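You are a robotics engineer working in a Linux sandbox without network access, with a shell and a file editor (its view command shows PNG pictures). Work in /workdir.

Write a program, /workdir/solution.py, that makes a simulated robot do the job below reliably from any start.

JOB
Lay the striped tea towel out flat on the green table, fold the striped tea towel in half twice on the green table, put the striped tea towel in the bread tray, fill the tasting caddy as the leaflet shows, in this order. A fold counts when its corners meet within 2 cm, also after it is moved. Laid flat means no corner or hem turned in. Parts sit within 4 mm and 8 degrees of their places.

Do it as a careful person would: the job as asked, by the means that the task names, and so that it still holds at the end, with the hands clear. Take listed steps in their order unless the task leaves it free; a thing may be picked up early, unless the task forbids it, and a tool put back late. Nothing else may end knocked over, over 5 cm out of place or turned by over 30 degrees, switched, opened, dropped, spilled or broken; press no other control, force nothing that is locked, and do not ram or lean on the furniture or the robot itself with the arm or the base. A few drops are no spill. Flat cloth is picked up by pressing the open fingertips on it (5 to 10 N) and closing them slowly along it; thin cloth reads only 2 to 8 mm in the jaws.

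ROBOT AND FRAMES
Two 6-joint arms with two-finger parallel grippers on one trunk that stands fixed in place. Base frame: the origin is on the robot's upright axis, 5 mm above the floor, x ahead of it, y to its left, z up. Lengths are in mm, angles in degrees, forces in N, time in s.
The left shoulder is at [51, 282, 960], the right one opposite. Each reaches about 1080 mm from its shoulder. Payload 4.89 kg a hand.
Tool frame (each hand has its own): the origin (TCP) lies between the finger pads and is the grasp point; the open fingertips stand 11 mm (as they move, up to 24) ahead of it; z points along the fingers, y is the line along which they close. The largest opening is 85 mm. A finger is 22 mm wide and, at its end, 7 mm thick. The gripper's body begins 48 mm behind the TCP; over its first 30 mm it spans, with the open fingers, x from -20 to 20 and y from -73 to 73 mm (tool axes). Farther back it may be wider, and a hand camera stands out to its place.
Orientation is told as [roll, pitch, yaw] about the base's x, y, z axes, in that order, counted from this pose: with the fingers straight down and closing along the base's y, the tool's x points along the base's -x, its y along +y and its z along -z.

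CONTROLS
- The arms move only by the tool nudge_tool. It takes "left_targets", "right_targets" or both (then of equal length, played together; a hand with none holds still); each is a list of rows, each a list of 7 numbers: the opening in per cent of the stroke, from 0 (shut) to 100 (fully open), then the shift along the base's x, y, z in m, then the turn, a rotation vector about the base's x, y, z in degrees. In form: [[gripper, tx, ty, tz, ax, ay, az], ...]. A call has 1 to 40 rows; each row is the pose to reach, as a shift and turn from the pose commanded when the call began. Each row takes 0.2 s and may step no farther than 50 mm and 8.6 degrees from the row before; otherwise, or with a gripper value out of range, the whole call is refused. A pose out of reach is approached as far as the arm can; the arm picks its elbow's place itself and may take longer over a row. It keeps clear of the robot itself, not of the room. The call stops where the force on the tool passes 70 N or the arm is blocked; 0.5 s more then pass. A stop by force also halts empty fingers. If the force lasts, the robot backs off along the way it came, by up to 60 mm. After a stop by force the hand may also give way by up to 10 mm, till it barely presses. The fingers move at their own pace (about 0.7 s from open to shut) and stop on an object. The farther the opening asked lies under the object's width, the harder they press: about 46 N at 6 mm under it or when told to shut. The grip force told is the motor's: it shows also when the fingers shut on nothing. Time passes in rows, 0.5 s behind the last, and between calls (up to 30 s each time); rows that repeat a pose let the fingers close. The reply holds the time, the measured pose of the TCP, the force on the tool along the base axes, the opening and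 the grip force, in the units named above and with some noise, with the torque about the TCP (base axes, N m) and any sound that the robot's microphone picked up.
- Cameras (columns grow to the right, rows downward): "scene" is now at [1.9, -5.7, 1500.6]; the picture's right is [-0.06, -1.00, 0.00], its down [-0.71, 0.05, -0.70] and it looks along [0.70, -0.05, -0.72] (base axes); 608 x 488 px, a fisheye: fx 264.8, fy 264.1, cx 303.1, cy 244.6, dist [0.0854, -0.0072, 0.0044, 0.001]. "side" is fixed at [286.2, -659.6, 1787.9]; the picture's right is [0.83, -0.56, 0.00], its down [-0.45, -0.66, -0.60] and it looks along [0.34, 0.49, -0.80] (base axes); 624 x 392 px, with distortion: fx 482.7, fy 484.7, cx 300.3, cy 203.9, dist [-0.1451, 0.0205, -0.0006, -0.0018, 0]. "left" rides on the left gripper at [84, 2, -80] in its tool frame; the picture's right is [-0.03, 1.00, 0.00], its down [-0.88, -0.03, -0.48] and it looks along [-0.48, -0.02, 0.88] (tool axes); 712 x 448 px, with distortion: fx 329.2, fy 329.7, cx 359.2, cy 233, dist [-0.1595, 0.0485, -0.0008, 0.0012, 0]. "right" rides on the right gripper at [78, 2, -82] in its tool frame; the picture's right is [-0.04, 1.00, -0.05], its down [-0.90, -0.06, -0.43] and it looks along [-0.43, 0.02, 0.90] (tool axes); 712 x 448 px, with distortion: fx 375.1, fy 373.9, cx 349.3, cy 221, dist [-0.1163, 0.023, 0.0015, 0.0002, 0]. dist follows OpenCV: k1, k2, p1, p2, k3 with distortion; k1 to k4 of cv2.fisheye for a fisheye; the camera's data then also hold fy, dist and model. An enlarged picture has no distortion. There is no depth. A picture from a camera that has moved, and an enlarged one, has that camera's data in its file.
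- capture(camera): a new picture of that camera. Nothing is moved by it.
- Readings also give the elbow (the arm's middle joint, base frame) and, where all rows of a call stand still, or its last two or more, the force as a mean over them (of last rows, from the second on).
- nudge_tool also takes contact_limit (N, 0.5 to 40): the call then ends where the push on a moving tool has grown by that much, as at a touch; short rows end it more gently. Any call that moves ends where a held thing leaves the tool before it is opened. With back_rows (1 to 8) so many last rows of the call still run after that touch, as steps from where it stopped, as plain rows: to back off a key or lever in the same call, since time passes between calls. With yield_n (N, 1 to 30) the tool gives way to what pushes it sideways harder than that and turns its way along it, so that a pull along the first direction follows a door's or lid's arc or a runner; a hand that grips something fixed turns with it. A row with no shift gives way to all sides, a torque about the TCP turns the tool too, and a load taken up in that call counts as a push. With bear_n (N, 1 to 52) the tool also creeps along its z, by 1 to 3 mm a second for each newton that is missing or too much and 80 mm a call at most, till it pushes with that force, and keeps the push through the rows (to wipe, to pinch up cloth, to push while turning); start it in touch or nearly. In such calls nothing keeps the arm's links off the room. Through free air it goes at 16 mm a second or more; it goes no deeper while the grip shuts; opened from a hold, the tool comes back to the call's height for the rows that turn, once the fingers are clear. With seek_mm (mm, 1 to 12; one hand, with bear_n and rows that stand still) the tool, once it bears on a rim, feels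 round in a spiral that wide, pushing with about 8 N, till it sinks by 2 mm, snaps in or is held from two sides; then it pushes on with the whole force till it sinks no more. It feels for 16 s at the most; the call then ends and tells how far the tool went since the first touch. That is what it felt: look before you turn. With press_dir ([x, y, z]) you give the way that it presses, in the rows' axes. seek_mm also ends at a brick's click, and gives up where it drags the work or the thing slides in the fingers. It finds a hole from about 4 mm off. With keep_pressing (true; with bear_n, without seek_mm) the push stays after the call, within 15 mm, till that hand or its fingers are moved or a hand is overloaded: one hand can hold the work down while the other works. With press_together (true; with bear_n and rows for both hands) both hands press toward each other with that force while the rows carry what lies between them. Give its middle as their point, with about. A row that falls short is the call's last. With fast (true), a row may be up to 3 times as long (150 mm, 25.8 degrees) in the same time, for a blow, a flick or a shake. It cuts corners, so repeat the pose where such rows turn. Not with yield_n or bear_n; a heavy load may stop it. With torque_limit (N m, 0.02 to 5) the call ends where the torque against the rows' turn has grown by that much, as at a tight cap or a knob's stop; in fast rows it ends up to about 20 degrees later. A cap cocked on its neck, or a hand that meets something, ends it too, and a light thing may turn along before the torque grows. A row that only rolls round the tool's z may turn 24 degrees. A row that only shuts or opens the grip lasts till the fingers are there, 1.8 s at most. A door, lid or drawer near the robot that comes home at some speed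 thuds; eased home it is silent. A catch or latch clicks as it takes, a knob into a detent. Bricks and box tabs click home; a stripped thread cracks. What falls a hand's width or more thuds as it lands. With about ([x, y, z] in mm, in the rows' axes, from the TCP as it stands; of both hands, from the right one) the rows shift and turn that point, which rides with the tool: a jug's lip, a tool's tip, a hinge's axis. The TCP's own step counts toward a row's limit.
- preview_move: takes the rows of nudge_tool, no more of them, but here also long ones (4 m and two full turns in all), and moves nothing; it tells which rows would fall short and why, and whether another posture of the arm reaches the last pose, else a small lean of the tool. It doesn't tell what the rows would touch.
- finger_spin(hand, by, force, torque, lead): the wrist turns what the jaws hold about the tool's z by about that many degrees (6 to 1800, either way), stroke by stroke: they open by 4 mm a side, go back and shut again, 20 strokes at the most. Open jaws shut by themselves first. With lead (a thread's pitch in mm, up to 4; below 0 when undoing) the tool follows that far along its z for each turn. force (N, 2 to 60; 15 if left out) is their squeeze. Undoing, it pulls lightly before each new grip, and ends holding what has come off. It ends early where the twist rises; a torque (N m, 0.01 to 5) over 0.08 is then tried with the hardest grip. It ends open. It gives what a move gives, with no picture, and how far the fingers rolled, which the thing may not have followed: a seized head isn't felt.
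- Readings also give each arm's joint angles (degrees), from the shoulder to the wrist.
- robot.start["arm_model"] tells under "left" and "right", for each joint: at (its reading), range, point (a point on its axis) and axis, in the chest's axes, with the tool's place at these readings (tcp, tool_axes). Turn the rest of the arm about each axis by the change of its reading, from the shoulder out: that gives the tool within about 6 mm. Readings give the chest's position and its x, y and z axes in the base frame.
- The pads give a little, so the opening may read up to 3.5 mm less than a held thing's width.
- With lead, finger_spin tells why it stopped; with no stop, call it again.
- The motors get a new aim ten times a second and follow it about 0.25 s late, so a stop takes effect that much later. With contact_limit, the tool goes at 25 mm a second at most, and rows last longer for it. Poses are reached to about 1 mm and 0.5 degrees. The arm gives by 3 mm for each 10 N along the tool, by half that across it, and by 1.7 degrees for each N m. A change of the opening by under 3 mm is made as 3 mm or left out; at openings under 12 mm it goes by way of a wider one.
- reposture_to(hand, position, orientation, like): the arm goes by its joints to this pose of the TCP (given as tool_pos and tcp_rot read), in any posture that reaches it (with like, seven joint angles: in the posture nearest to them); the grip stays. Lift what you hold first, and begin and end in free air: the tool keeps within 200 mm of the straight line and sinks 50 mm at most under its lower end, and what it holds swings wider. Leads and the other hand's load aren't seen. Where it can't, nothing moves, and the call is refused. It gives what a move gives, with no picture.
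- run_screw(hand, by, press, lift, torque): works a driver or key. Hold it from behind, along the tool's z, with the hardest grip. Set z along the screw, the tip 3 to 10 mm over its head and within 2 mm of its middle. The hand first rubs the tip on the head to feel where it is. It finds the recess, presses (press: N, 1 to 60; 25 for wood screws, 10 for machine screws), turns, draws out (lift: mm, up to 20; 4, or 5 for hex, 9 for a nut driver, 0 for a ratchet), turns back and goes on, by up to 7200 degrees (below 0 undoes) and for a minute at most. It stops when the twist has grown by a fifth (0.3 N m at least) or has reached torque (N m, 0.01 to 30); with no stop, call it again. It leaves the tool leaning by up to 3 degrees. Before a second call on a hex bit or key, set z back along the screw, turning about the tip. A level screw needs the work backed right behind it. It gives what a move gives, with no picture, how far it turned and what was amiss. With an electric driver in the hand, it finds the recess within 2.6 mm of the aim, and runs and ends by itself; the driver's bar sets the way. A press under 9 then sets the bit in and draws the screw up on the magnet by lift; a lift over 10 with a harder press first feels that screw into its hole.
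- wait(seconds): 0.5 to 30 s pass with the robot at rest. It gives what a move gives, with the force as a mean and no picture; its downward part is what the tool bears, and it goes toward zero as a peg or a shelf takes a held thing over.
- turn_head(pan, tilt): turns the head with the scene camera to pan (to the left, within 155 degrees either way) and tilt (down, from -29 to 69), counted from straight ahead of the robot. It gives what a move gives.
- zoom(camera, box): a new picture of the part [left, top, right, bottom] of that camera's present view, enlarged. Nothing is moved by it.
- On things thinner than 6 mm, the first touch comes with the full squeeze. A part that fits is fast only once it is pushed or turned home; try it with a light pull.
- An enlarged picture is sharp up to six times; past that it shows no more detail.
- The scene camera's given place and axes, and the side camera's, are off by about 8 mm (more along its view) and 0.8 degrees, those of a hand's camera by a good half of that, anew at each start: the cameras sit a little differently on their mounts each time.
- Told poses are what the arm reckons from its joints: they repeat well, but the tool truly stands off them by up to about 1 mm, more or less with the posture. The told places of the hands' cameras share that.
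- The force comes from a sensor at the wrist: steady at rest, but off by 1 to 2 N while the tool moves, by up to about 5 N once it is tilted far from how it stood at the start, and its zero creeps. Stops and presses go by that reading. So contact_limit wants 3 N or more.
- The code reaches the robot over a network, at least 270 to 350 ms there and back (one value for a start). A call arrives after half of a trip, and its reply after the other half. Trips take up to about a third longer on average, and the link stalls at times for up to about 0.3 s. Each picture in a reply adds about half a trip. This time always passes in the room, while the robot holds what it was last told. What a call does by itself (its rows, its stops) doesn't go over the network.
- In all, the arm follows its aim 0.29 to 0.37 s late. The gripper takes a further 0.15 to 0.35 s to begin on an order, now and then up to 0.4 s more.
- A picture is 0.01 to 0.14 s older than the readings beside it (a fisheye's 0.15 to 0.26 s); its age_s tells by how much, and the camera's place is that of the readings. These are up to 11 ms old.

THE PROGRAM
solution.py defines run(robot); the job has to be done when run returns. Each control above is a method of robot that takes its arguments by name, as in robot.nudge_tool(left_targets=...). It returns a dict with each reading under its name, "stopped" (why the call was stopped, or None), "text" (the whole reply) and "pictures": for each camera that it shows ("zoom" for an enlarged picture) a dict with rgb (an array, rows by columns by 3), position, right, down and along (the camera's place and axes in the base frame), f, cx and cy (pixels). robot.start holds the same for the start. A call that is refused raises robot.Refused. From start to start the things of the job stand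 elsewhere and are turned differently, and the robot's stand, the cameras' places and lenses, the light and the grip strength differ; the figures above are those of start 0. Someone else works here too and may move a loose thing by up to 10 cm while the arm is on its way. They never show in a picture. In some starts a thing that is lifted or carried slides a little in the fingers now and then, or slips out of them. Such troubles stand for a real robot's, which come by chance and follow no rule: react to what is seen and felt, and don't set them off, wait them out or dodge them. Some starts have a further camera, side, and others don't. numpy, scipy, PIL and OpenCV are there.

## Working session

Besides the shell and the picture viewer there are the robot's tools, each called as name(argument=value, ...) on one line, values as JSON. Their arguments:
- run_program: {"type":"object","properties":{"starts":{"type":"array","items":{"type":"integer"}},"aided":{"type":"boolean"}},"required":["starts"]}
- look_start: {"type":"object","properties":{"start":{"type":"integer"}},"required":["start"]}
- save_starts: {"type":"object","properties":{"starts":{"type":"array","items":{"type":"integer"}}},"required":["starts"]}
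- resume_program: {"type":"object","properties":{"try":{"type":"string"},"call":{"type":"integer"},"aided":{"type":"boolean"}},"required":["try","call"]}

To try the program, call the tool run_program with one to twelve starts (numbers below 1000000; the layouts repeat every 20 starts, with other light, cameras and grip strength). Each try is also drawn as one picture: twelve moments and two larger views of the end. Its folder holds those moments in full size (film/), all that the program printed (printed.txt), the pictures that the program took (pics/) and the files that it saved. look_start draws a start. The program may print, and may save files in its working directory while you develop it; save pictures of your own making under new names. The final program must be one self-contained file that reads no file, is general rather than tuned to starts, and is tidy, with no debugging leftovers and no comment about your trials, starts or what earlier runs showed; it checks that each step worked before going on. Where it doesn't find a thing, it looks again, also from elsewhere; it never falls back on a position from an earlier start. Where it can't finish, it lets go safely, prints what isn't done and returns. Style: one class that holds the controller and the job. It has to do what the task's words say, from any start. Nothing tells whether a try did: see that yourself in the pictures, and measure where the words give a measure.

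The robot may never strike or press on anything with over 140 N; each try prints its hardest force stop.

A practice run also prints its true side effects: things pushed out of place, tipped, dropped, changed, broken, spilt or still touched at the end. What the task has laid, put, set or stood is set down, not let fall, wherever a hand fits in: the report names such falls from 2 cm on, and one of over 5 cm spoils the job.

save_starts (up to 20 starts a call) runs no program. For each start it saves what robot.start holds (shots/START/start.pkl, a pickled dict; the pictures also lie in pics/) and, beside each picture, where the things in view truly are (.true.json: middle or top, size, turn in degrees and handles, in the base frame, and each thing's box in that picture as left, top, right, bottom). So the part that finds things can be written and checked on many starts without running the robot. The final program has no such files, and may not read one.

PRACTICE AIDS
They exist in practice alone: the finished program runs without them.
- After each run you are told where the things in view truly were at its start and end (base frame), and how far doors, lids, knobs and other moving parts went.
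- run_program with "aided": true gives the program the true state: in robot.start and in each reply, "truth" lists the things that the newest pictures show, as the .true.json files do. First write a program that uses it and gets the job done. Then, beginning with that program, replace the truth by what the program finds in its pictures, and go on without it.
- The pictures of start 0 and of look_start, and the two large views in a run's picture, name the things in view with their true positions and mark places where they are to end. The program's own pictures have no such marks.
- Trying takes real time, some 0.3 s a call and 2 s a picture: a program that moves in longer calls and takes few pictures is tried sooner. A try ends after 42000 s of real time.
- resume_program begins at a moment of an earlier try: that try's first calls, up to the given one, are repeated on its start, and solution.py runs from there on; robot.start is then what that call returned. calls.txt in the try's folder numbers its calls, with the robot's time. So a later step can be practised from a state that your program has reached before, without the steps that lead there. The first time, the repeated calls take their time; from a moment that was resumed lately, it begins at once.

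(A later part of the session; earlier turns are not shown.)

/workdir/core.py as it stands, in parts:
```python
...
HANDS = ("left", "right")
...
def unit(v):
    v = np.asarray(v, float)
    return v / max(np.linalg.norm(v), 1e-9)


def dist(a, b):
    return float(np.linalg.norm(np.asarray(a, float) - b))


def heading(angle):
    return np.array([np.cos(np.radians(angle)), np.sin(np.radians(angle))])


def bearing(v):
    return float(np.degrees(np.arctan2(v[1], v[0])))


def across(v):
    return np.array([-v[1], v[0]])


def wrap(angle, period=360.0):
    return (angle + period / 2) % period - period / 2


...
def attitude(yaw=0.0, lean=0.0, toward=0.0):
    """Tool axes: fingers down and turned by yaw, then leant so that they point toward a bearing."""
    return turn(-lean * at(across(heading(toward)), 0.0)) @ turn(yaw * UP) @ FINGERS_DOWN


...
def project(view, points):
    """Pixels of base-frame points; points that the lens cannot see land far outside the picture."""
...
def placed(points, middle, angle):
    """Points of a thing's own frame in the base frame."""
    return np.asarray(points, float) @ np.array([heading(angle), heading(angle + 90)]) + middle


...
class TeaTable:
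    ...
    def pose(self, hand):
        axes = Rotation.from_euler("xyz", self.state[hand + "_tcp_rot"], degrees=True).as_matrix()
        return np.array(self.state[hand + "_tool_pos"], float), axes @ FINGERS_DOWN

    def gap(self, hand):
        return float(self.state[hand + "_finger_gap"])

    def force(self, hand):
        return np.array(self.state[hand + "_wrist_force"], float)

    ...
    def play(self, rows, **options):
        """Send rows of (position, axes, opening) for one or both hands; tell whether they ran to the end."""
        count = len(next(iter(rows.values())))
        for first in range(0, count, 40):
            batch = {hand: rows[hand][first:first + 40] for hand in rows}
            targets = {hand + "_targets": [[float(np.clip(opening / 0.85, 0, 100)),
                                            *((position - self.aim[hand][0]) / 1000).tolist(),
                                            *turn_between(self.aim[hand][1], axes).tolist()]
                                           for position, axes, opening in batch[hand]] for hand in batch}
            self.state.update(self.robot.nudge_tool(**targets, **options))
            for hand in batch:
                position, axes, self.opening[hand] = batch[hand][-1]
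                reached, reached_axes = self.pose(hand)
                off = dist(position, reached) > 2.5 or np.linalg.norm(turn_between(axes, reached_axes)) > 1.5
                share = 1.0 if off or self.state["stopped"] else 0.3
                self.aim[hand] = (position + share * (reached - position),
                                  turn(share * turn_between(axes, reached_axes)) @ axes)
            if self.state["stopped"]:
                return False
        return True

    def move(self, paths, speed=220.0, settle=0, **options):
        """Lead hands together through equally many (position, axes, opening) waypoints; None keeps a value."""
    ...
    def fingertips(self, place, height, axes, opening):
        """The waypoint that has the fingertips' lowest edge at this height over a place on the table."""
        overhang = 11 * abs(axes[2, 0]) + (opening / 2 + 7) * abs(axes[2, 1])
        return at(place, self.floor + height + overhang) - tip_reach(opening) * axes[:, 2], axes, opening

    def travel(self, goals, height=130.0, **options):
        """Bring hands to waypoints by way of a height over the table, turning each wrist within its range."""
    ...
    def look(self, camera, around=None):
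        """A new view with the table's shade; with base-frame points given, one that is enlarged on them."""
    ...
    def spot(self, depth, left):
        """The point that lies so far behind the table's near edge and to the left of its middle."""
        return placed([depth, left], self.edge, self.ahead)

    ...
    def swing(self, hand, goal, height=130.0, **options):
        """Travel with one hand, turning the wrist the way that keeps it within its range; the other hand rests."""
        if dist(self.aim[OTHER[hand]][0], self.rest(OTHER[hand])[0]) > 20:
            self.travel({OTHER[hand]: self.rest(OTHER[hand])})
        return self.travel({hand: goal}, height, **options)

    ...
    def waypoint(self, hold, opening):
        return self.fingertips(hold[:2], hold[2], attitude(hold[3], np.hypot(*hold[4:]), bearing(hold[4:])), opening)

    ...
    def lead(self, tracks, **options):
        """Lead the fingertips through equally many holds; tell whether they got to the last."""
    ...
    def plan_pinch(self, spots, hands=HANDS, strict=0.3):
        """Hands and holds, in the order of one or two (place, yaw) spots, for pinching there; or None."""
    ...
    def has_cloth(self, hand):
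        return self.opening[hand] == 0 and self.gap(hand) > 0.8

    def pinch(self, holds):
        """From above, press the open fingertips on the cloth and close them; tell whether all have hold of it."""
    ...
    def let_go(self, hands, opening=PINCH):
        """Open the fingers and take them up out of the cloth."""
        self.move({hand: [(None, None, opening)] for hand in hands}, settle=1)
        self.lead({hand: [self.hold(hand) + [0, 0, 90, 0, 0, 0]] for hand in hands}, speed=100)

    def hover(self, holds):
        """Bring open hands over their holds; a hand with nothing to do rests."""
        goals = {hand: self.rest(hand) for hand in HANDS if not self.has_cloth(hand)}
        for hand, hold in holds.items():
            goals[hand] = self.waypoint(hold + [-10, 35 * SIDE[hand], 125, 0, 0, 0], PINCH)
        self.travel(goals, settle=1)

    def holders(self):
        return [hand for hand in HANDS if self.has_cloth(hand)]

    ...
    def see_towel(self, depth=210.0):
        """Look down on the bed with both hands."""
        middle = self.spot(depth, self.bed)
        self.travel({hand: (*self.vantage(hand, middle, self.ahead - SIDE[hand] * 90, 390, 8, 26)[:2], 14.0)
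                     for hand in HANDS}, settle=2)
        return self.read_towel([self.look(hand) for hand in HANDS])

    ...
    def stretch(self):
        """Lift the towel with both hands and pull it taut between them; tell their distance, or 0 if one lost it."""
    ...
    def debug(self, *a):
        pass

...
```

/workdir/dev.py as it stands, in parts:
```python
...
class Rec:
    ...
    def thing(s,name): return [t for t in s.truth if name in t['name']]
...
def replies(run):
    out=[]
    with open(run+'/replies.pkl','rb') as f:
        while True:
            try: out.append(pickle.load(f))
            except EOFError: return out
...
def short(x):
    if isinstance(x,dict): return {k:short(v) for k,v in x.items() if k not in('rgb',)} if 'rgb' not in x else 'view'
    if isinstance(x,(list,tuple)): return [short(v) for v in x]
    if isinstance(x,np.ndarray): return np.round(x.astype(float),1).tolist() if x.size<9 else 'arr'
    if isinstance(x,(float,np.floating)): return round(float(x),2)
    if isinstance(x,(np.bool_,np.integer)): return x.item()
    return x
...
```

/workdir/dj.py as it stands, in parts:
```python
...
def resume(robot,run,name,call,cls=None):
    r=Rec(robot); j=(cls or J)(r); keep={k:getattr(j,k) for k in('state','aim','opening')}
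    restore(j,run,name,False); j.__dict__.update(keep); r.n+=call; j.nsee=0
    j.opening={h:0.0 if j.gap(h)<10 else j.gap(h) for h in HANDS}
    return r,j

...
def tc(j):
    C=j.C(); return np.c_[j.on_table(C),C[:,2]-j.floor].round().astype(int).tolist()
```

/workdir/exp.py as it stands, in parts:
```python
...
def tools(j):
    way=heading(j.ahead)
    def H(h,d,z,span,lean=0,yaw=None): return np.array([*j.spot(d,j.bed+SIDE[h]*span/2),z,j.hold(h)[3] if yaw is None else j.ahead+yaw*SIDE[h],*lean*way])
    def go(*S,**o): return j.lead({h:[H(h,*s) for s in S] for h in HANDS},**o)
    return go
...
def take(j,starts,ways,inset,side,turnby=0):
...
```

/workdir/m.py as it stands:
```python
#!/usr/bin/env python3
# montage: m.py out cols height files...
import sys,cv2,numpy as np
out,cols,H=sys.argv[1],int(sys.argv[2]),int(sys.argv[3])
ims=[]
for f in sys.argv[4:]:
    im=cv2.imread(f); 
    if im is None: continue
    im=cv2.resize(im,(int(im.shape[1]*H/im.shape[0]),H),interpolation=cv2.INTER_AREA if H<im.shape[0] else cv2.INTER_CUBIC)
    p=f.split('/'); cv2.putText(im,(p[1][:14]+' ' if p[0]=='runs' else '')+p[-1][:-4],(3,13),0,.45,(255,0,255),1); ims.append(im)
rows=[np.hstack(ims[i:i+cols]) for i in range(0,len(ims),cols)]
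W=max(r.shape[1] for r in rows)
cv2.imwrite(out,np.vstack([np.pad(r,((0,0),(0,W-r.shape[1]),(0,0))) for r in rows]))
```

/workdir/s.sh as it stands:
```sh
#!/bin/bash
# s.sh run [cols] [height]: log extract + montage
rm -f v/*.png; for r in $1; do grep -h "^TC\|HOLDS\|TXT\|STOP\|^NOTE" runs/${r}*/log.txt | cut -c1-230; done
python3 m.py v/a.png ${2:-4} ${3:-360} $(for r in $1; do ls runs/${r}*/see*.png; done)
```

resume_program(try="014_start38", call=114, aided=true)

```text
start 38: the program ran to its end; ended at 414 s after 26 calls; force stops 0; side effects: none; picture: runs/016_start38/film.png
truly, at the start (base frame, mm): striped tea towel middle [777.0, 68.0, 767.0], its own corners [[897.0, 78.0, 748.0], [808.0, 113.0, 748.0], [634.0, 13.0, 748.0], [756.0, 102.0, 796.0]], 20% lying open; green table top [875.0, 84.0, 747.0], turned -89.0 degrees; bread tray top [832.0, 305.0, 752.0], turned -40.0 degrees; strawberry jam jar middle [769.0, -78.0, 770.0], turned -179.0 degrees; spoon pot middle [978.0, -132.0, 773.0], turned -140.0 degrees; marmalade jar middle [649.0, -251.0, 770.0], turned 150.0 degrees; spoon pot middle [934.0, -218.0, 773.0], turned -142.0 degrees; blueberry jam jar middle [634.0, -329.0, 770.0], turned -149.0 degrees; spoon pot middle [1053.0, -334.0, 773.0], turned -164.0 degrees; plain mini bagel middle [635.0, -407.0, 758.0], turned -106.0 degrees
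truly, at the end (base frame, mm): striped tea towel middle [653.0, -27.0, 752.0], its own corners [[613.0, 110.0, 764.0], [618.0, -151.0, 769.0], [566.0, -172.0, 749.0], [578.0, 116.0, 749.0]], 44% lying open; green table top [875.0, 84.0, 747.0], turned -89.0 degrees; bread tray top [832.0, 305.0, 752.0], turned -40.0 degrees; strawberry jam jar middle [704.0, -327.0, 770.0], turned 164.0 degrees; spoon pot middle [707.0, -268.0, 773.0], turned 175.0 degrees; marmalade jar middle [649.0, -251.0, 770.0], turned 150.0 degrees; spoon pot middle [934.0, -218.0, 773.0], turned -142.0 degrees; blueberry jam jar middle [634.0, -329.0, 770.0], turned -149.0 degrees; spoon pot middle [1053.0, -334.0, 773.0], turned -164.0 degrees; tasting caddy middle [829.0, -254.0, 759.0], turned -59.0 degrees; bread tray middle [832.0, 305.0, 762.0], turned -40.0 degrees; plain mini bagel middle [635.0, -407.0, 758.0], turned -106.0 degrees; dowel middle [923.0, -453.0, 822.0], turned 174.0 degrees; cocoa mini bagel middle [745.0, -471.0, 758.0], turned -27.0 degrees
```

```bash
cd /workdir; ./s.sh 016 3 420
```

```text
HOLDS {'left': [626.5, 101.6, 0.0, 6.9, 0.0, 0.0], 'right': [637.3, -107.5, 0.0, 6.9, 0.0, 0.0]}
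NOTE gaps [1.9, 2.4]
TC taut [[405, 74, 112], [442, -197, 98], [424, -203, 414], [429, 40, 428]]
TC top [[398, 70, 1], [410, -190, 13], [14, -235, 1], [7, 40, 2]] [0.87, 779.0]
HOLDS {'left': [963.0, 125.1, 0.0, 5.6, 11.9, 1.2], 'right': [976.1, -75.4, 0.0, 7.5, 21.8, 2.9]}
NOTE gaps [2.4, 1.9]
TC up [[225, 20, 176], [220, -194, 176], [13, -239, 3], [7, 40, 2]]
TC down [[35, 14, 25], [38, -212, 7], [-8, -244, 2], [3, 40, 2]]
TC down [[35, 14, 25], [38, -212, 7], [-8, -244, 2], [3, 40, 2]]
TC top [[39, 31, 17], [40, -230, 22], [-13, -250, 2], [5, 38, 2]] [0.44, 775.0]
```

View /workdir/v/a.png

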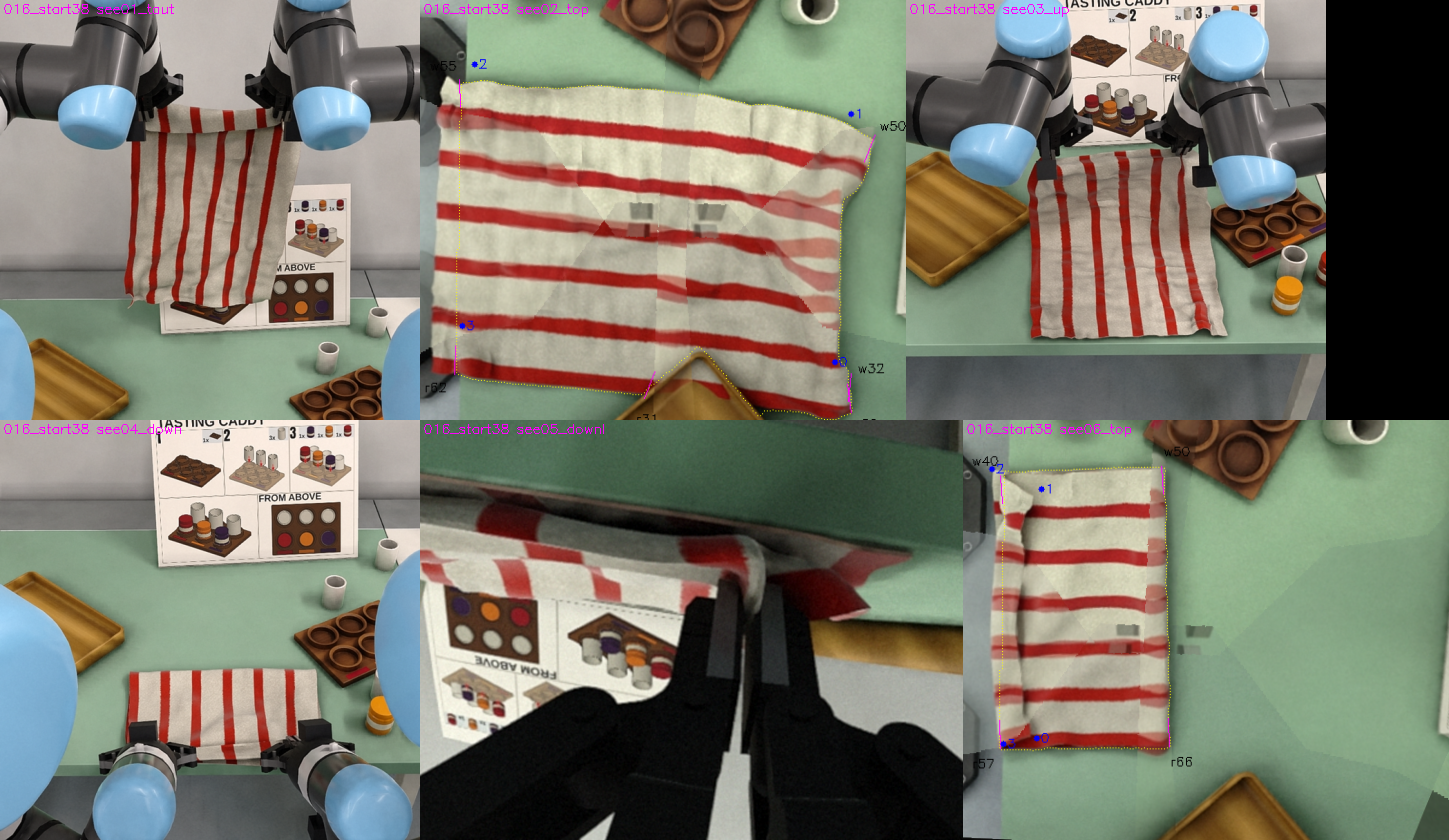

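```bash
cd /workdir && grep STATE runs/016_start38/log.txt; cat >> exp.py <<'E'
def jaws(j,name,h):
    p,R=j.pose(h); j.nsee+=1
    if not hasattr(j,'jawpx'): j.jawpx={}
    if h not in j.jawpx: j.jawpx[h]=project(j.look(h),p+20*R[:,2])
    c=j.jawpx[h]; b=np.r_[c-[130,120],c+[130,100]].astype(int).tolist()
    cv2.imwrite(f'see{j.nsee:02d}_{name}{h[0]}.png',j.robot.zoom(camera=h,box=b)['pictures']['zoom']['rgb'][::-1,::-1,::-1])
    j.robot.log('TC',name,h,j.gap(h),j.state[h+'_gripper_force'],tc(j) if j.C() is not None else None)
def call_of(run,name): return pickle.load(open(f'/workdir/runs/{run}/state_{name}.pkl','rb'))['ncall']
E
cat > solution.py <<'E'
import sys
sys.path.insert(0,'/workdir')
from exp import *
def run(robot):
    r,j=resume(robot,'016_start38','see02',call_of('016_start38','see02')); go=tools(j)
    for d,op in ((26,32.),(20,26.),(14,20.),(32,38.)):
        C=j.C()[:,:2]; w=unit(C[0]+C[1]-C[2]-C[3]); holds={}
        for h,a,b in (('left',3,2),('right',2,3)):
            u=-SIDE[h]*across(w); holds[h]=np.array([*C[a]+16*w+(d-op/2)*u,0,bearing(w),0,0])
        j.travel({h:j.waypoint(holds[h]+[0,0,25,0,0,0],op) for h in HANDS},80)
        j.move({h:[j.waypoint(holds[h]+[0,0,8,0,0,0],op)] for h in HANDS})
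        j.play({h:[(*j.aim[h],op)]*6+[(*j.aim[h],0.0)]*2 for h in HANDS},bear_n=7,press_dir=[0,0,-1])
        j.lead({h:[holds[h]+[*-SIDE[h]*across(w)*35,50,0,0,0]] for h in HANDS},speed=80,settle=1)
        for h in HANDS: jaws(j,f'd{d}',h)
        j.lead({h:[holds[h]+[*-SIDE[h]*across(w)*12,6,0,0,0]] for h in HANDS},speed=80,settle=1)
        j.let_go(HANDS); j.robot.capture(camera='left'); j.robot.log('TC',tc(j))
    j.see_towel()
E
```

```text
STATE see02 call 127
STATE see06 call 140
```

resume_program(try="016_start38", call=127, aided=true)

```text
start 38: the program ran to its end; ended at 461 s after 47 calls; force stops 0; side effects: none; picture: runs/017_start38/film.png
truly, at the start (base frame, mm): striped tea towel middle [777.0, 68.0, 767.0], its own corners [[897.0, 78.0, 748.0], [808.0, 113.0, 748.0], [634.0, 13.0, 748.0], [756.0, 102.0, 796.0]], 20% lying open; green table top [875.0, 84.0, 747.0], turned -89.0 degrees; bread tray top [832.0, 305.0, 752.0], turned -40.0 degrees; strawberry jam jar middle [769.0, -78.0, 770.0], turned -179.0 degrees; spoon pot middle [978.0, -132.0, 773.0], turned -140.0 degrees; marmalade jar middle [649.0, -251.0, 770.0], turned 150.0 degrees; spoon pot middle [934.0, -218.0, 773.0], turned -142.0 degrees; blueberry jam jar middle [634.0, -329.0, 770.0], turned -149.0 degrees; spoon pot middle [1053.0, -334.0, 773.0], turned -164.0 degrees; plain mini bagel middle [635.0, -407.0, 758.0], turned -106.0 degrees
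truly, at the end (base frame, mm): striped tea towel middle [759.0, 1.0, 751.0], its own corners [[959.0, 146.0, 748.0], [945.0, -130.0, 770.0], [558.0, -126.0, 757.0], [570.0, 129.0, 765.0]], 90% lying open; green table top [875.0, 84.0, 747.0], turned -89.0 degrees; bread tray top [832.0, 305.0, 752.0], turned -40.0 degrees; strawberry jam jar middle [704.0, -327.0, 770.0], turned 164.0 degrees; spoon pot middle [707.0, -268.0, 773.0], turned 175.0 degrees; marmalade jar middle [649.0, -251.0, 770.0], turned 150.0 degrees; spoon pot middle [934.0, -218.0, 773.0], turned -142.0 degrees; blueberry jam jar middle [634.0, -329.0, 770.0], turned -149.0 degrees; spoon pot middle [1053.0, -334.0, 773.0], turned -164.0 degrees; tasting caddy middle [829.0, -254.0, 759.0], turned -59.0 degrees; bread tray middle [832.0, 305.0, 762.0], turned -40.0 degrees; leaflet middle [1146.0, -82.0, 871.0], turned -84.0 degrees; dowel middle [923.0, -453.0, 822.0], turned 174.0 degrees; plain mini bagel middle [635.0, -407.0, 758.0], turned -106.0 degrees; dowel middle [915.0, -498.0, 822.0], turned 174.0 degrees
```

```bash
cd /workdir; ./s.sh 017 4 330
```

```text
TC d26 left 1.7 80.7 [[392, 69, 1], [400, -194, 16], [6, -193, 47], [14, -3, 57]]
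TC d26 right 1.9 81.0 [[392, 69, 1], [400, -194, 16], [6, -193, 47], [14, -3, 57]]
TC [[393, 69, 1], [400, -194, 16], [7, -228, 5], [6, 35, 20]]
TC d20 left 1.7 81.0 [[390, 65, 1], [389, -202, 16], [5, -189, 50], [16, -5, 69]]
TC d20 right 1.7 81.0 [[390, 65, 1], [389, -202, 16], [5, -189, 50], [16, -5, 69]]
TC [[390, 65, 1], [389, -202, 16], [-4, -217, -1], [3, 44, 18]]
TC d14 left 1.9 20.9 [[389, 64, 1], [385, -205, 16], [-7, -179, 41], [4, 6, 64]]
TC d14 right 1.9 18.6 [[389, 64, 1], [385, -205, 16], [-7, -179, 41], [4, 6, 64]]
TC [[389, 64, 2], [386, -205, 16], [-12, -210, -1], [0, 49, 12]]
TC d32 left 1.7 80.9 [[386, 61, 1], [367, -215, 23], [-11, -164, 62], [10, 3, 72]]
TC d32 right 2.9 80.0 [[386, 61, 1], [367, -215, 23], [-11, -164, 62], [10, 3, 72]]
TC [[386, 61, 1], [367, -215, 23], [-20, -204, 10], [-3, 51, 18]]
TC top [[386, 61, 1], [367, -215, 23], [-20, -204, 10], [-3, 51, 18]] [0.9, 770.0]
```

View /workdir/v/a.png

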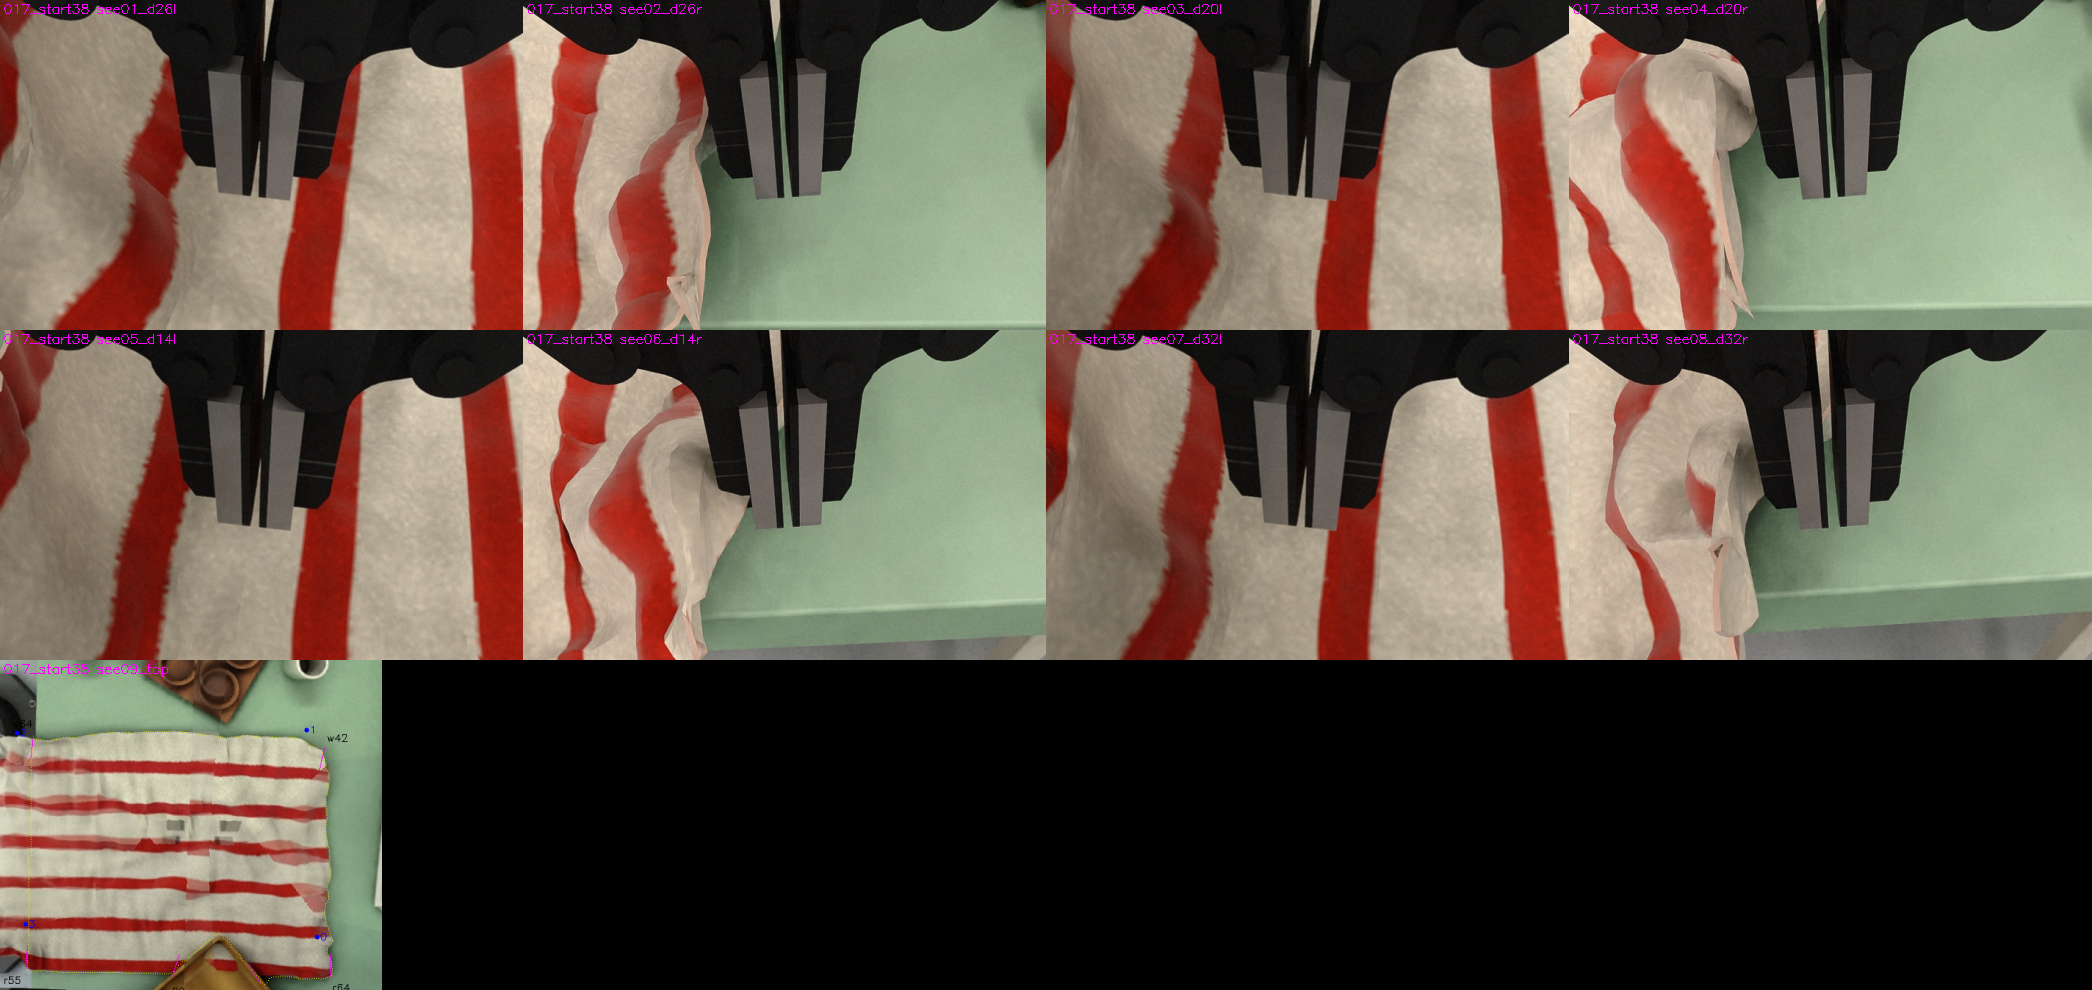

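```bash
cd /workdir
cat >> exp.py <<'E'
def scoop(j,tips,d=28.,op=40.,strict=3,hands=HANDS):
    """tips: [(point, inward bearing)]"""
    spots=[(p+(d-op/2)*heading(b),b+90) for p,b in tips]
    if len(tips)==2: spots=[(s,y if heading(y)@(o[0]-s)>0 else y+180) for (s,y),o in zip(spots,spots[::-1])]
    holds=j.plan_pinch(spots,hands,strict=strict); j.robot.log('HOLDS',short(holds))
    j.hover(holds)
    j.move({h:[j.waypoint(holds[h]+[0,0,z,0,0,0],op) for z in (50,14)] for h in holds},speed=120)
    rows={h:[(*j.aim[h],op)]*6+[(j.aim[h][0]+at(heading(b),0)*op/2*s,j.aim[h][1],op*(1-o)) for s,o in ((0,.2),(.2,.4),(.4,.6),(.6,1),(.85,1),(1,1),(1,1))] for h,(p,b) in zip(holds,tips)}
    j.play(rows,bear_n=7,press_dir=[0,0,-1]); j.robot.log('NOTE gaps',[j.gap(h) for h in holds],[short(j.hold(h)) for h in holds])
    return {h:j.hold(h) for h in holds}
def release(j,outs,op=22.,sweep=38.):
    j.move({h:[(None,None,op)] for h in outs},settle=1)
    j.lead({h:[j.hold(h)+[*sweep*o,6,0,0,0],j.hold(h)+[*(sweep+5)*o,80,0,0,0]] for h,o in outs.items()},speed=70)
def fold2(j,starts,ends,alpha=45.,d=28.,tilt=20.,drop=8.,beyond=0.,side=18.):
    ways=[unit(e-s) for s,e in zip(starts,ends)]; hems=[unit(o-s) for s,o in zip(starts,starts[::-1])]
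    c,s_=heading(alpha); off=side*(1-alpha/45)
    holds=scoop(j,[(s+off*u,bearing(c*w+s_*u)) for s,w,u in zip(starts,ways,hems)],d)
    j.robot.capture(camera='left'); j.robot.log('TC scooped',tc(j))
    assert len(j.holders())==2
    tracks={}; outs={}
    for (hand,hold),end,other,w,u in zip(holds.items(),ends,ends[::-1],ways,hems):
        u2=unit(other-end); outs[hand]=c*w-s_*u2
        yaw=hold[3]+wrap(bearing(outs[hand])-bearing(c*w+s_*u))
        goal=np.array([*end+beyond*w+off*u2-(d-4)*outs[hand],drop,yaw,*-tilt*w])
        narrow=np.r_[4*u2,0,0,0,0]; rise=dist(goal[:2],hold[:2])*np.eye(6)[2]
        tracks[hand]=[hold+share*(goal-hold)+height*rise+narrow*(share<1) for share,height in ((0.06,0.08),(0.5,0.48),(0.92,0.08),(1,0))]
    j.lead({h:tracks[h][:2] for h in HANDS},speed=90); j.debug('up')
    j.lead({h:tracks[h][2:] for h in HANDS},speed=90,settle=1)
    for h in HANDS: jaws(j,'down',h)
    release(j,outs)
def shift_tray(j,v):
    mid,ang,l,w=j.tray; u=unit(v); q=placed(u,0.,-ang); t=1/np.max(abs(q)/(np.array([l,w])/2))
    R=attitude(j.ahead)
    j.swing('left',j.fingertips(mid+(t-55)*u,16,R,0.0))
    j.move({'left':[j.fingertips(mid+(t-24)*u+v,16,R,0.0)]},speed=50,settle=2); j.robot.log('NOTE tray',j.force('left'))
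    j.move({'left':[j.fingertips(mid+(t-34)*u+v,130,R,0.0)]})
    j.tray=(mid+v,ang,l,w)
E
cat > solution.py <<'E'
import sys
sys.path.insert(0,'/workdir')
from exp import *
def run(robot):
    r,j=resume(robot,'014_start38','see03',114); go=tools(j)
    shift_tray(j,60*heading(j.ahead+90)); j.bed+=30
    C=np.array(pickle.load(open('/workdir/runs/014_start38/see03.pkl','rb'))[1])[:,:2]; w=unit(C[0]+C[1]-C[2]-C[3])
    scoop(j,[(C[3],bearing(w)-45),(C[2],bearing(w)+45)])
    j.grasp={h:{'twist':0.,'likeness':1} for h in HANDS}
    span=j.stretch(); r.log('NOTE span',span)
    go((70,HIGH,span),(-70,HIGH,span),(-60,150,span),speed=160)
    go((40,75,span),(150,70,span),(260,50,span,0,-70),(395,15,span,0,-45),(400,5,span,0,-45),speed=120)
    for h in HANDS: jaws(j,'laid',h)
    release(j,{h:heading(j.ahead+45*SIDE[h]) for h in HANDS}); j.see_towel()
    C=j.C()[:,:2]
    fold2(j,C[[3,2]],C[[0,1]]); j.see_towel(150)
E
```

```text
(no output)
```

resume_program(try="014_start38", call=114, aided=true)

```text
start 38: the program ran to its end; ended at 431 s after 37 calls; force stops 0; side effects: none; picture: runs/018_start38/film.png
truly, at the start (base frame, mm): striped tea towel middle [777.0, 68.0, 767.0], its own corners [[897.0, 78.0, 748.0], [808.0, 113.0, 748.0], [634.0, 13.0, 748.0], [756.0, 102.0, 796.0]], 20% lying open; green table top [875.0, 84.0, 747.0], turned -89.0 degrees; bread tray top [832.0, 305.0, 752.0], turned -40.0 degrees; strawberry jam jar middle [769.0, -78.0, 770.0], turned -179.0 degrees; spoon pot middle [978.0, -132.0, 773.0], turned -140.0 degrees; marmalade jar middle [649.0, -251.0, 770.0], turned 150.0 degrees; spoon pot middle [934.0, -218.0, 773.0], turned -142.0 degrees; blueberry jam jar middle [634.0, -329.0,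 770.0], turned -149.0 degrees; spoon pot middle [1053.0, -334.0, 773.0], turned -164.0 degrees; plain mini bagel middle [635.0, -407.0, 758.0], turned -106.0 degrees
truly, at the end (base frame, mm): striped tea towel middle [697.0, 64.0, 752.0], its own corners [[602.0, 196.0, 767.0], [636.0, -83.0, 748.0], [608.0, -65.0, 778.0], [644.0, 173.0, 754.0]], 47% lying open; green table top [875.0, 84.0, 747.0], turned -89.0 degrees; bread tray top [828.0, 362.0, 752.0], turned -38.0 degrees; strawberry jam jar middle [704.0, -327.0, 770.0], turned 164.0 degrees; spoon pot middle [707.0, -268.0, 773.0], turned 175.0 degrees; marmalade jar middle [649.0, -251.0, 770.0], turned 150.0 degrees; spoon pot middle [934.0, -218.0, 773.0], turned -142.0 degrees; blueberry jam jar middle [634.0, -329.0, 770.0], turned -149.0 degrees; spoon pot middle [1053.0, -334.0, 773.0], turned -164.0 degrees; tasting caddy middle [829.0, -254.0, 759.0], turned -59.0 degrees; bread tray middle [828.0, 362.0, 762.0], turned -38.0 degrees; plain mini bagel middle [635.0, -407.0, 758.0], turned -106.0 degrees
```

```bash
cd /workdir; ./s.sh 018 4 360
```

```text
NOTE tray [0.1 0.  0.1]
HOLDS {'left': [618.3, 127.1, 0.0, -128.1, -0.0, -0.0], 'right': [630.9, -134.7, 0.0, 141.9, -0.0, 0.0]}
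NOTE gaps [2.9, 1.7] [[634.6, 114.7, 1.3, -128.3, 0.3, -0.1], [644.0, -119.1, 1.6, 141.8, 0.5, 0.2]]
#125 nudge_tool t=373.9 real=84 L[40] [642.7, 153.3, 1218.2] [0, 0, -89] F[0.1, -2.3, -0.2] g2.9 R[40] [646.7, -95.1, 1218.5] [0, -1, 91] F[-0.2, 3.2, 0.5] g1.7 {'contact_limit': 3.5} STOP stopped in row 5 (left hand): the force o
TC taut [[70, 119, 84], [98, -152, 75], [70, -175, 461], [69, 69, 451]]
NOTE span 242.0558077314001
TC laid left 2.9 8.4 [[60, 120, 19], [38, -159, 1], [397, -173, 23], [402, 67, 12]]
TC laid right 1.7 80.9 [[60, 120, 19], [38, -159, 1], [397, -173, 23], [402, 67, 12]]
TC top [[73, 115, 19], [46, -162, 1], [420, -185, 25], [393, 66, 3]] [0.87, 772.0]
HOLDS {'left': [960.3, 146.4, 0.0, -45.2, 8.5, -8.5], 'right': [992.1, -93.6, 0.0, 47.4, 14.9, 16.2]}
NOTE gaps [3.1, 3.1] [[947.7, 132.2, 1.3, -45.3, 8.7, -8.1], [978.5, -80.3, 1.4, 47.4, 15.2, 15.9]]
TC scooped [[81, 114, 20], [52, -164, 1], [405, -163, 29], [375, 48, 15]]
TC up [[48, 114, 20], [63, -165, 1], [225, -143, 187], [227, 65, 153]]
TC down left 2.9 9.2 [[31, 116, 20], [60, -165, 1], [51, -137, 31], [80, 91, 20]]
TC down right 3.1 23.1 [[31, 116, 20], [60, -165, 1], [51, -137, 31], [80, 91, 20]]
TC top [[30, 117, 20], [59, -162, 1], [31, -144, 31], [72, 93, 7]] [0.47, 778.0]
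```

View /workdir/v/a.png

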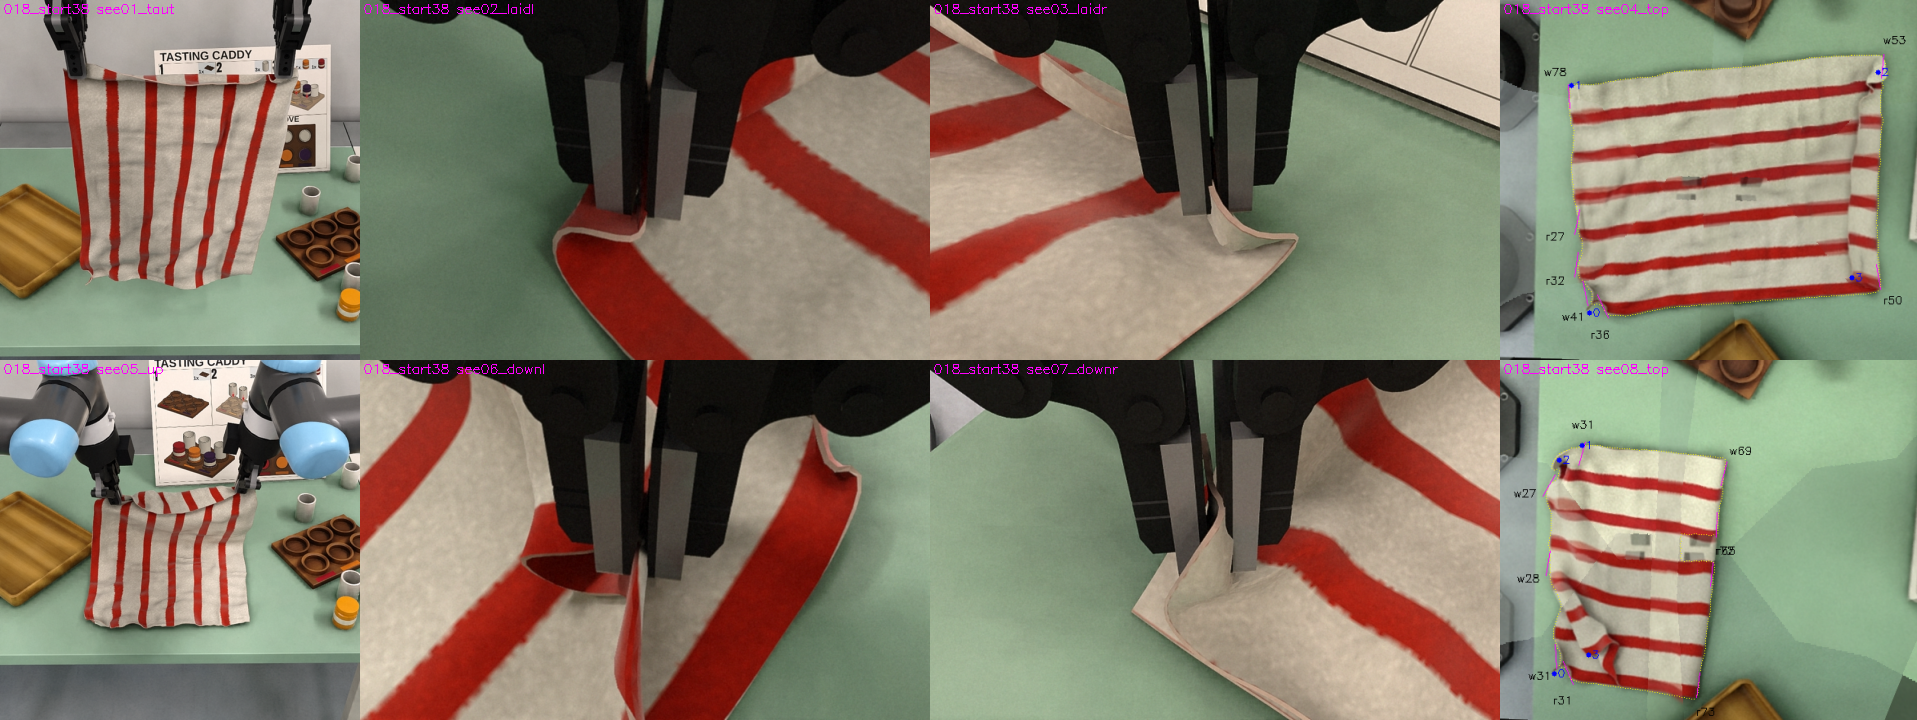

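```bash
cd /workdir && grep STATE runs/018_start38/log.txt; cat >> exp.py <<'E'
def halve(j,a,b,hang,depth,inset=22.):
    u=unit(b-a); spots=[(a+inset*u,bearing(u)),(b-inset*u,bearing(-u))]; span=dist(a,b)-2*inset
    holds=j.plan_pinch(spots,strict=3); j.robot.log('HOLDS',short(holds))
    j.hover(holds); j.pinch(holds); j.robot.log('NOTE gaps',[j.gap(h) for h in holds])
    assert len(j.holders())==2
    mid=(a+b)/2; line=bearing(holds['left'][:2]-holds['right'][:2]); spin=wrap(j.ahead+90-line)
    def H(h,m,z,s): return np.array([*m+SIDE[h]*span/2*heading(line+s*spin),z,holds[h][3]+s*spin,0,0])
    def go(*S,**o): j.lead({h:[H(h,*s) for s in S] for h in HANDS},**o)
    go((mid,hang+50,0),speed=80,settle=1); j.debug('up')
    out=j.spot(-45,j.bed)
    go(*[(mid+s*(out-mid),hang+50,s) for s in (.25,.5,.75,1)],(out,70,1),speed=110,settle=2)
    go((j.spot(40,j.bed),45,1),(j.spot(depth-30,j.bed),25,1),(j.spot(depth,j.bed),6,1),speed=90,settle=1); j.debug('laid')
    j.let_go(HANDS,26.)
E
cat > solution.py <<'E'
import sys
sys.path.insert(0,'/workdir')
from exp import *
def run(robot):
    r,j=resume(robot,'018_start38','see04',call_of('018_start38','see04')); go=tools(j)
    C=j.C()[:,:2]; w=-unit(C[0]+C[1]-C[2]-C[3])
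    take(j,C[[0,1]],[w,w],13,32)
    go((110,60,205,0,0),(250,280,205,20,0),(450,410,205,60,0),speed=110,settle=6); j.debug('taut')
    go((455,370,205,60),(400,335,205,50),(225,170,205,15),(80,40,205),(40,6,210),speed=90)
    j.let_go(HANDS); j.see_towel()
    C=j.C()[:,:2]
    halve(j,(C[0]+C[3])/2,(C[1]+C[2])/2,200,240); j.see_towel(150)
    C=j.C()[:,:2]; Q=np.array(r.thing('towel')[0]['corners'])[:,:2]; Q=Q[np.argsort(Q[:,0])]
    halve(j,C.mean(0),Q[2:].mean(0),140,190); j.see_towel(150)
E
```

```text
STATE see04 call 137
STATE see08 call 151
```

resume_program(try="018_start38", call=137, aided=true)

```text
start 38: the program crashed; ended at 453 s after 16 calls; force stops 0; side effects: tea towel is still touched; picture: runs/019_start38/film.png
truly, at the start (base frame, mm): striped tea towel middle [777.0, 68.0, 767.0], its own corners [[897.0, 78.0, 748.0], [808.0, 113.0, 748.0], [634.0, 13.0, 748.0], [756.0, 102.0, 796.0]], 20% lying open; green table top [875.0, 84.0, 747.0], turned -89.0 degrees; bread tray top [832.0, 305.0, 752.0], turned -40.0 degrees; strawberry jam jar middle [769.0, -78.0, 770.0], turned -179.0 degrees; spoon pot middle [978.0, -132.0, 773.0], turned -140.0 degrees; marmalade jar middle [649.0, -251.0, 770.0], turned 150.0 degrees; spoon pot middle [934.0, -218.0, 773.0], turned -142.0 degrees; blueberry jam jar middle [634.0, -329.0, 770.0], turned -149.0 degrees; spoon pot middle [1053.0, -334.0, 773.0], turned -164.0 degrees; plain mini bagel middle [635.0, -407.0, 758.0], turned -106.0 degrees
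truly, at the end (base frame, mm): striped tea towel middle [795.0, 26.0, 750.0], its own corners [[609.0, 174.0, 748.0], [602.0, -106.0, 748.0], [995.0, -102.0, 748.0], [966.0, 162.0, 762.0]], 90% lying open; green table top [875.0, 84.0, 747.0], turned -89.0 degrees; bread tray top [828.0, 362.0, 752.0], turned -38.0 degrees; strawberry jam jar middle [704.0, -327.0, 770.0], turned 164.0 degrees; spoon pot middle [707.0, -268.0, 773.0], turned 175.0 degrees; marmalade jar middle [649.0, -251.0, 770.0], turned 150.0 degrees; spoon pot middle [934.0, -218.0, 773.0], turned -142.0 degrees; blueberry jam jar middle [634.0, -329.0, 770.0], turned -149.0 degrees; spoon pot middle [1053.0, -334.0, 773.0], turned -164.0 degrees; tasting caddy middle [829.0, -254.0, 759.0], turned -59.0 degrees; bread tray middle [828.0, 362.0, 762.0], turned -38.0 degrees; leaflet middle [1146.0, -82.0, 871.0], turned -84.0 degrees; plain mini bagel middle [635.0, -407.0, 758.0], turned -106.0 degrees; cocoa mini bagel middle [745.0, -471.0, 758.0], turned -27.0 degrees; dowel middle [923.0, -453.0, 822.0], turned 174.0 degrees; dowel rest middle [919.0, -496.0, 763.0], turned -96.0 degrees
Traceback (most recent call last):
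  File "solution.py", line 12, in run
    halve(j,(C[0]+C[3])/2,(C[1]+C[2])/2,200,240); j.see_towel(150)
    ~~~~~^^^^^^^^^^^^^^^^^^^^^^^^^^^^^^^^^^^^^^^
  File "/workdir/exp.py", line 84, in halve
    assert len(j.holders())==2
           ^^^^^^^^^^^^^^^^^^^
AssertionError
```

```bash
cd /workdir; ./s.sh 019 4 360
```

```text
HOLDS {'left': [655.4, 162.0, 0.0, -4.8, 0.0, -0.0], 'right': [638.5, -52.2, 0.0, -4.8, 0.0, -0.0]}
NOTE gaps [2.4, 1.9]
TC taut [[441, 66, 394], [455, -161, 398], [472, -200, 75], [490, 57, 82]]
TC top [[22, 82, 1], [24, -184, 1], [418, -196, 1], [408, 66, 15]] [0.92, 763.0]
HOLDS {'left': [788.9, 134.5, 0.0, -87.6, 0.0, -0.0], 'right': [798.1, -85.5, 0.0, 92.4, -0.0, 0.0]}
NOTE gaps [2.4, 0.0]
```

View /workdir/v/a.png

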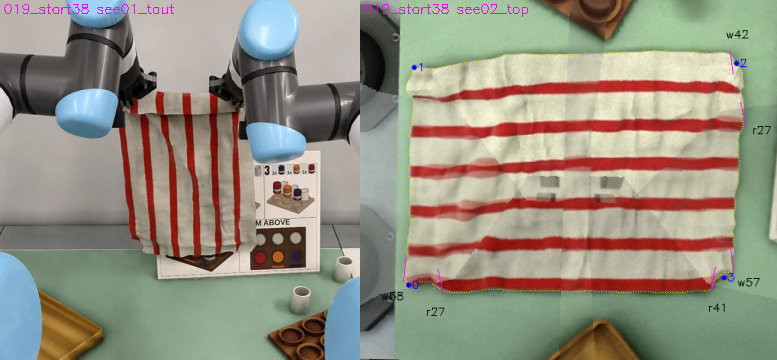

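```bash
cd /workdir && cat > t12.py <<'E'
from dj import *
out=[]
for d in sorted(glob.glob('runs/00[8-9]*')+glob.glob('runs/0[1-9]*')):
    for n,(name,kw,r) in enumerate(replies(d)):
        if 'bear_n' in kw:
            for h in HANDS:
                if h+'_targets' in kw and len(kw[h+'_targets'])==8: out.append((r[h+'_mean force'][2],r[h+'_wrist_force'][2],r[h+'_finger_gap'],h[0],d[5:8]))
out.sort(); print(' '.join(f"{a:.1f}/{g}{h}" + (f"({d})" if g<.8 else '') for a,b,g,h,d in out))
E
python3 t12.py; grep -B1 bear_n runs/019_start38/log.txt | cut -c1-200; grep STATE runs/019_start38/log.txt
```

```text
1.2/0.0l(009) 1.3/0.0l(009) 1.4/0.0l(009) 1.6/0.0r(009) 2.4/0.0r(015) 3.7/2.4l 3.9/2.0r 4.0/0.0l(008) 4.1/2.8l 4.1/2.0r 4.1/3.6r 4.1/1.9r 4.4/1.9r 4.5/1.9l 4.5/2.4l 4.6/4.4r 4.6/2.4l 4.6/2.4r 4.8/1.9l 4.8/2.5l 4.8/1.7l 4.8/5.9l 5.0/2.0r 5.0/8.0l 5.0/1.9r 5.1/0.0r(019) 5.1/2.4r 5.2/4.4r 5.2/1.9r 5.2/1.9r 5.3/4.9l 5.3/5.9l 5.3/3.6r 5.4/1.7r 5.4/2.8r 5.5/2.4r 5.6/2.1l 5.6/3.6r 5.6/2.4r 5.7/1.7l 5.7/4.0l 5.7/2.4r 5.7/1.7l 5.8/1.7l 5.8/2.4r 5.8/5.9l 5.9/2.9r 5.9/2.4r 5.9/10.1r 5.9/6.8r 5.9/2.4l 6.0/3.1r 6.0/2.5r 6.0/1.6r 6.0/3.3r 6.0/3.6l 6.0/2.8r 6.0/2.5l 6.0/3.1r 6.0/1.1l 6.0/3.6l 6.0/2.9l 6.0/2.4l 6.0/2.5l 6.1/4.5r 6.1/2.4l 6.1/2.4r 6.1/0.0l(008) 6.1/2.4l 6.1/4.1l 6.1/3.0l 6.1/2.8r 6.1/2.8r 6.1/2.9r 6.1/4.4l 6.1/0.7l(009) 6.1/3.0l 6.1/2.4r 6.1/4.9l 6.1/4.1l 6.1/1.7r 6.1/2.4l 6.1/1.9l 6.2/2.4l 6.2/2.4l 6.2/1.9l 6.2/1.7l 6.2/0.5r(009) 6.2/4.3l 6.2/3.1l 6.3/5.9r 6.3/3.7l 6.3/2.9l 6.3/6.4r 6.3/4.9l 6.3/4.3l 6.3/3.2r 6.4/3.0r 6.4/1.9l 6.4/1.9r 6.4/5.9r 6.5/2.8r 6.6/3.2l 6.7/6.5l 7.8/1.9r
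#141 nudge_tool t=405.6 real=10 L[6] [655.5, 161.8, 784.2] [0, 0, -5] F[1.0, 0.1, 1.0] g39.6 R[6] [638.1, -51.8, 784.1] [0, 0, -4] F[0.2, 0.1, 0.9] g40.3 
#142 nudge_tool t=412.9 real=42 L[8] [656.1, 160.8, 773.1] [0, 0, -5] F[0.8, -1.3, 6.9] g2.4 R[8] [638.0, -51.2, 773.2] [0, 0, -4] F[-1.5, 3.1, 6.9] g1.9 {'bear_n': 7, 'press_dir': [0, 0, -1]}
--
#152 nudge_tool t=445.2 real=139 L[6] [789.0, 134.0, 784.2] [0, 0, -87] F[-0.1, 0.2, 0.6] g40.3 R[6] [797.9, -85.5, 784.0] [0, 0, 93] F[-0.5, 0.6, 1.1] g40.1 
#153 nudge_tool t=452.5 real=167 L[8] [789.8, 134.1, 772.5] [0, 0, -87] F[0.8, 1.3, 5.6] g2.4 R[8] [798.5, -85.1, 772.5] [0, 0, 92] F[0.2, 0.4, 7.9] g0.0 {'bear_n': 7, 'press_dir': [0, 0, -1]}
STATE see02 call 150
```

```bash
cd /workdir && python3 - <<'E'
s=open('exp.py').read()
s=s.replace('''    assert len(j.holders())==2
    mid=''','''    for k in range(2):
      for h,w in zip(holds,(u,-u)):
        if not j.has_cloth(h):
            jaws(j,'miss',h); holds[h][:2]+=4*w; j.pinch({h:holds[h]}); j.robot.log('NOTE again',h,j.gap(h))
    assert len(j.holders())==2
    for h in HANDS: jaws(j,'pinch',h)
    span=dist(*(holds[h][:2] for h in HANDS))
    mid=''')
open('exp.py','w').write(s)
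E
cat > solution.py <<'E'
import sys
sys.path.insert(0,'/workdir')
from exp import *
def run(robot):
    r,j=resume(robot,'019_start38','see02',150); go=tools(j)
    C=j.C()[:,:2]
    halve(j,(C[0]+C[3])/2,(C[1]+C[2])/2,200,240); j.see_towel(150)
    C=j.C()[:,:2]; Q=np.array(r.thing('towel')[0]['corners'])[:,:2]; Q=Q[np.argsort(Q[:,0])]
    halve(j,C.mean(0),Q[2:].mean(0),140,190); j.see_towel(150)
E
```

```text
(no output)
```

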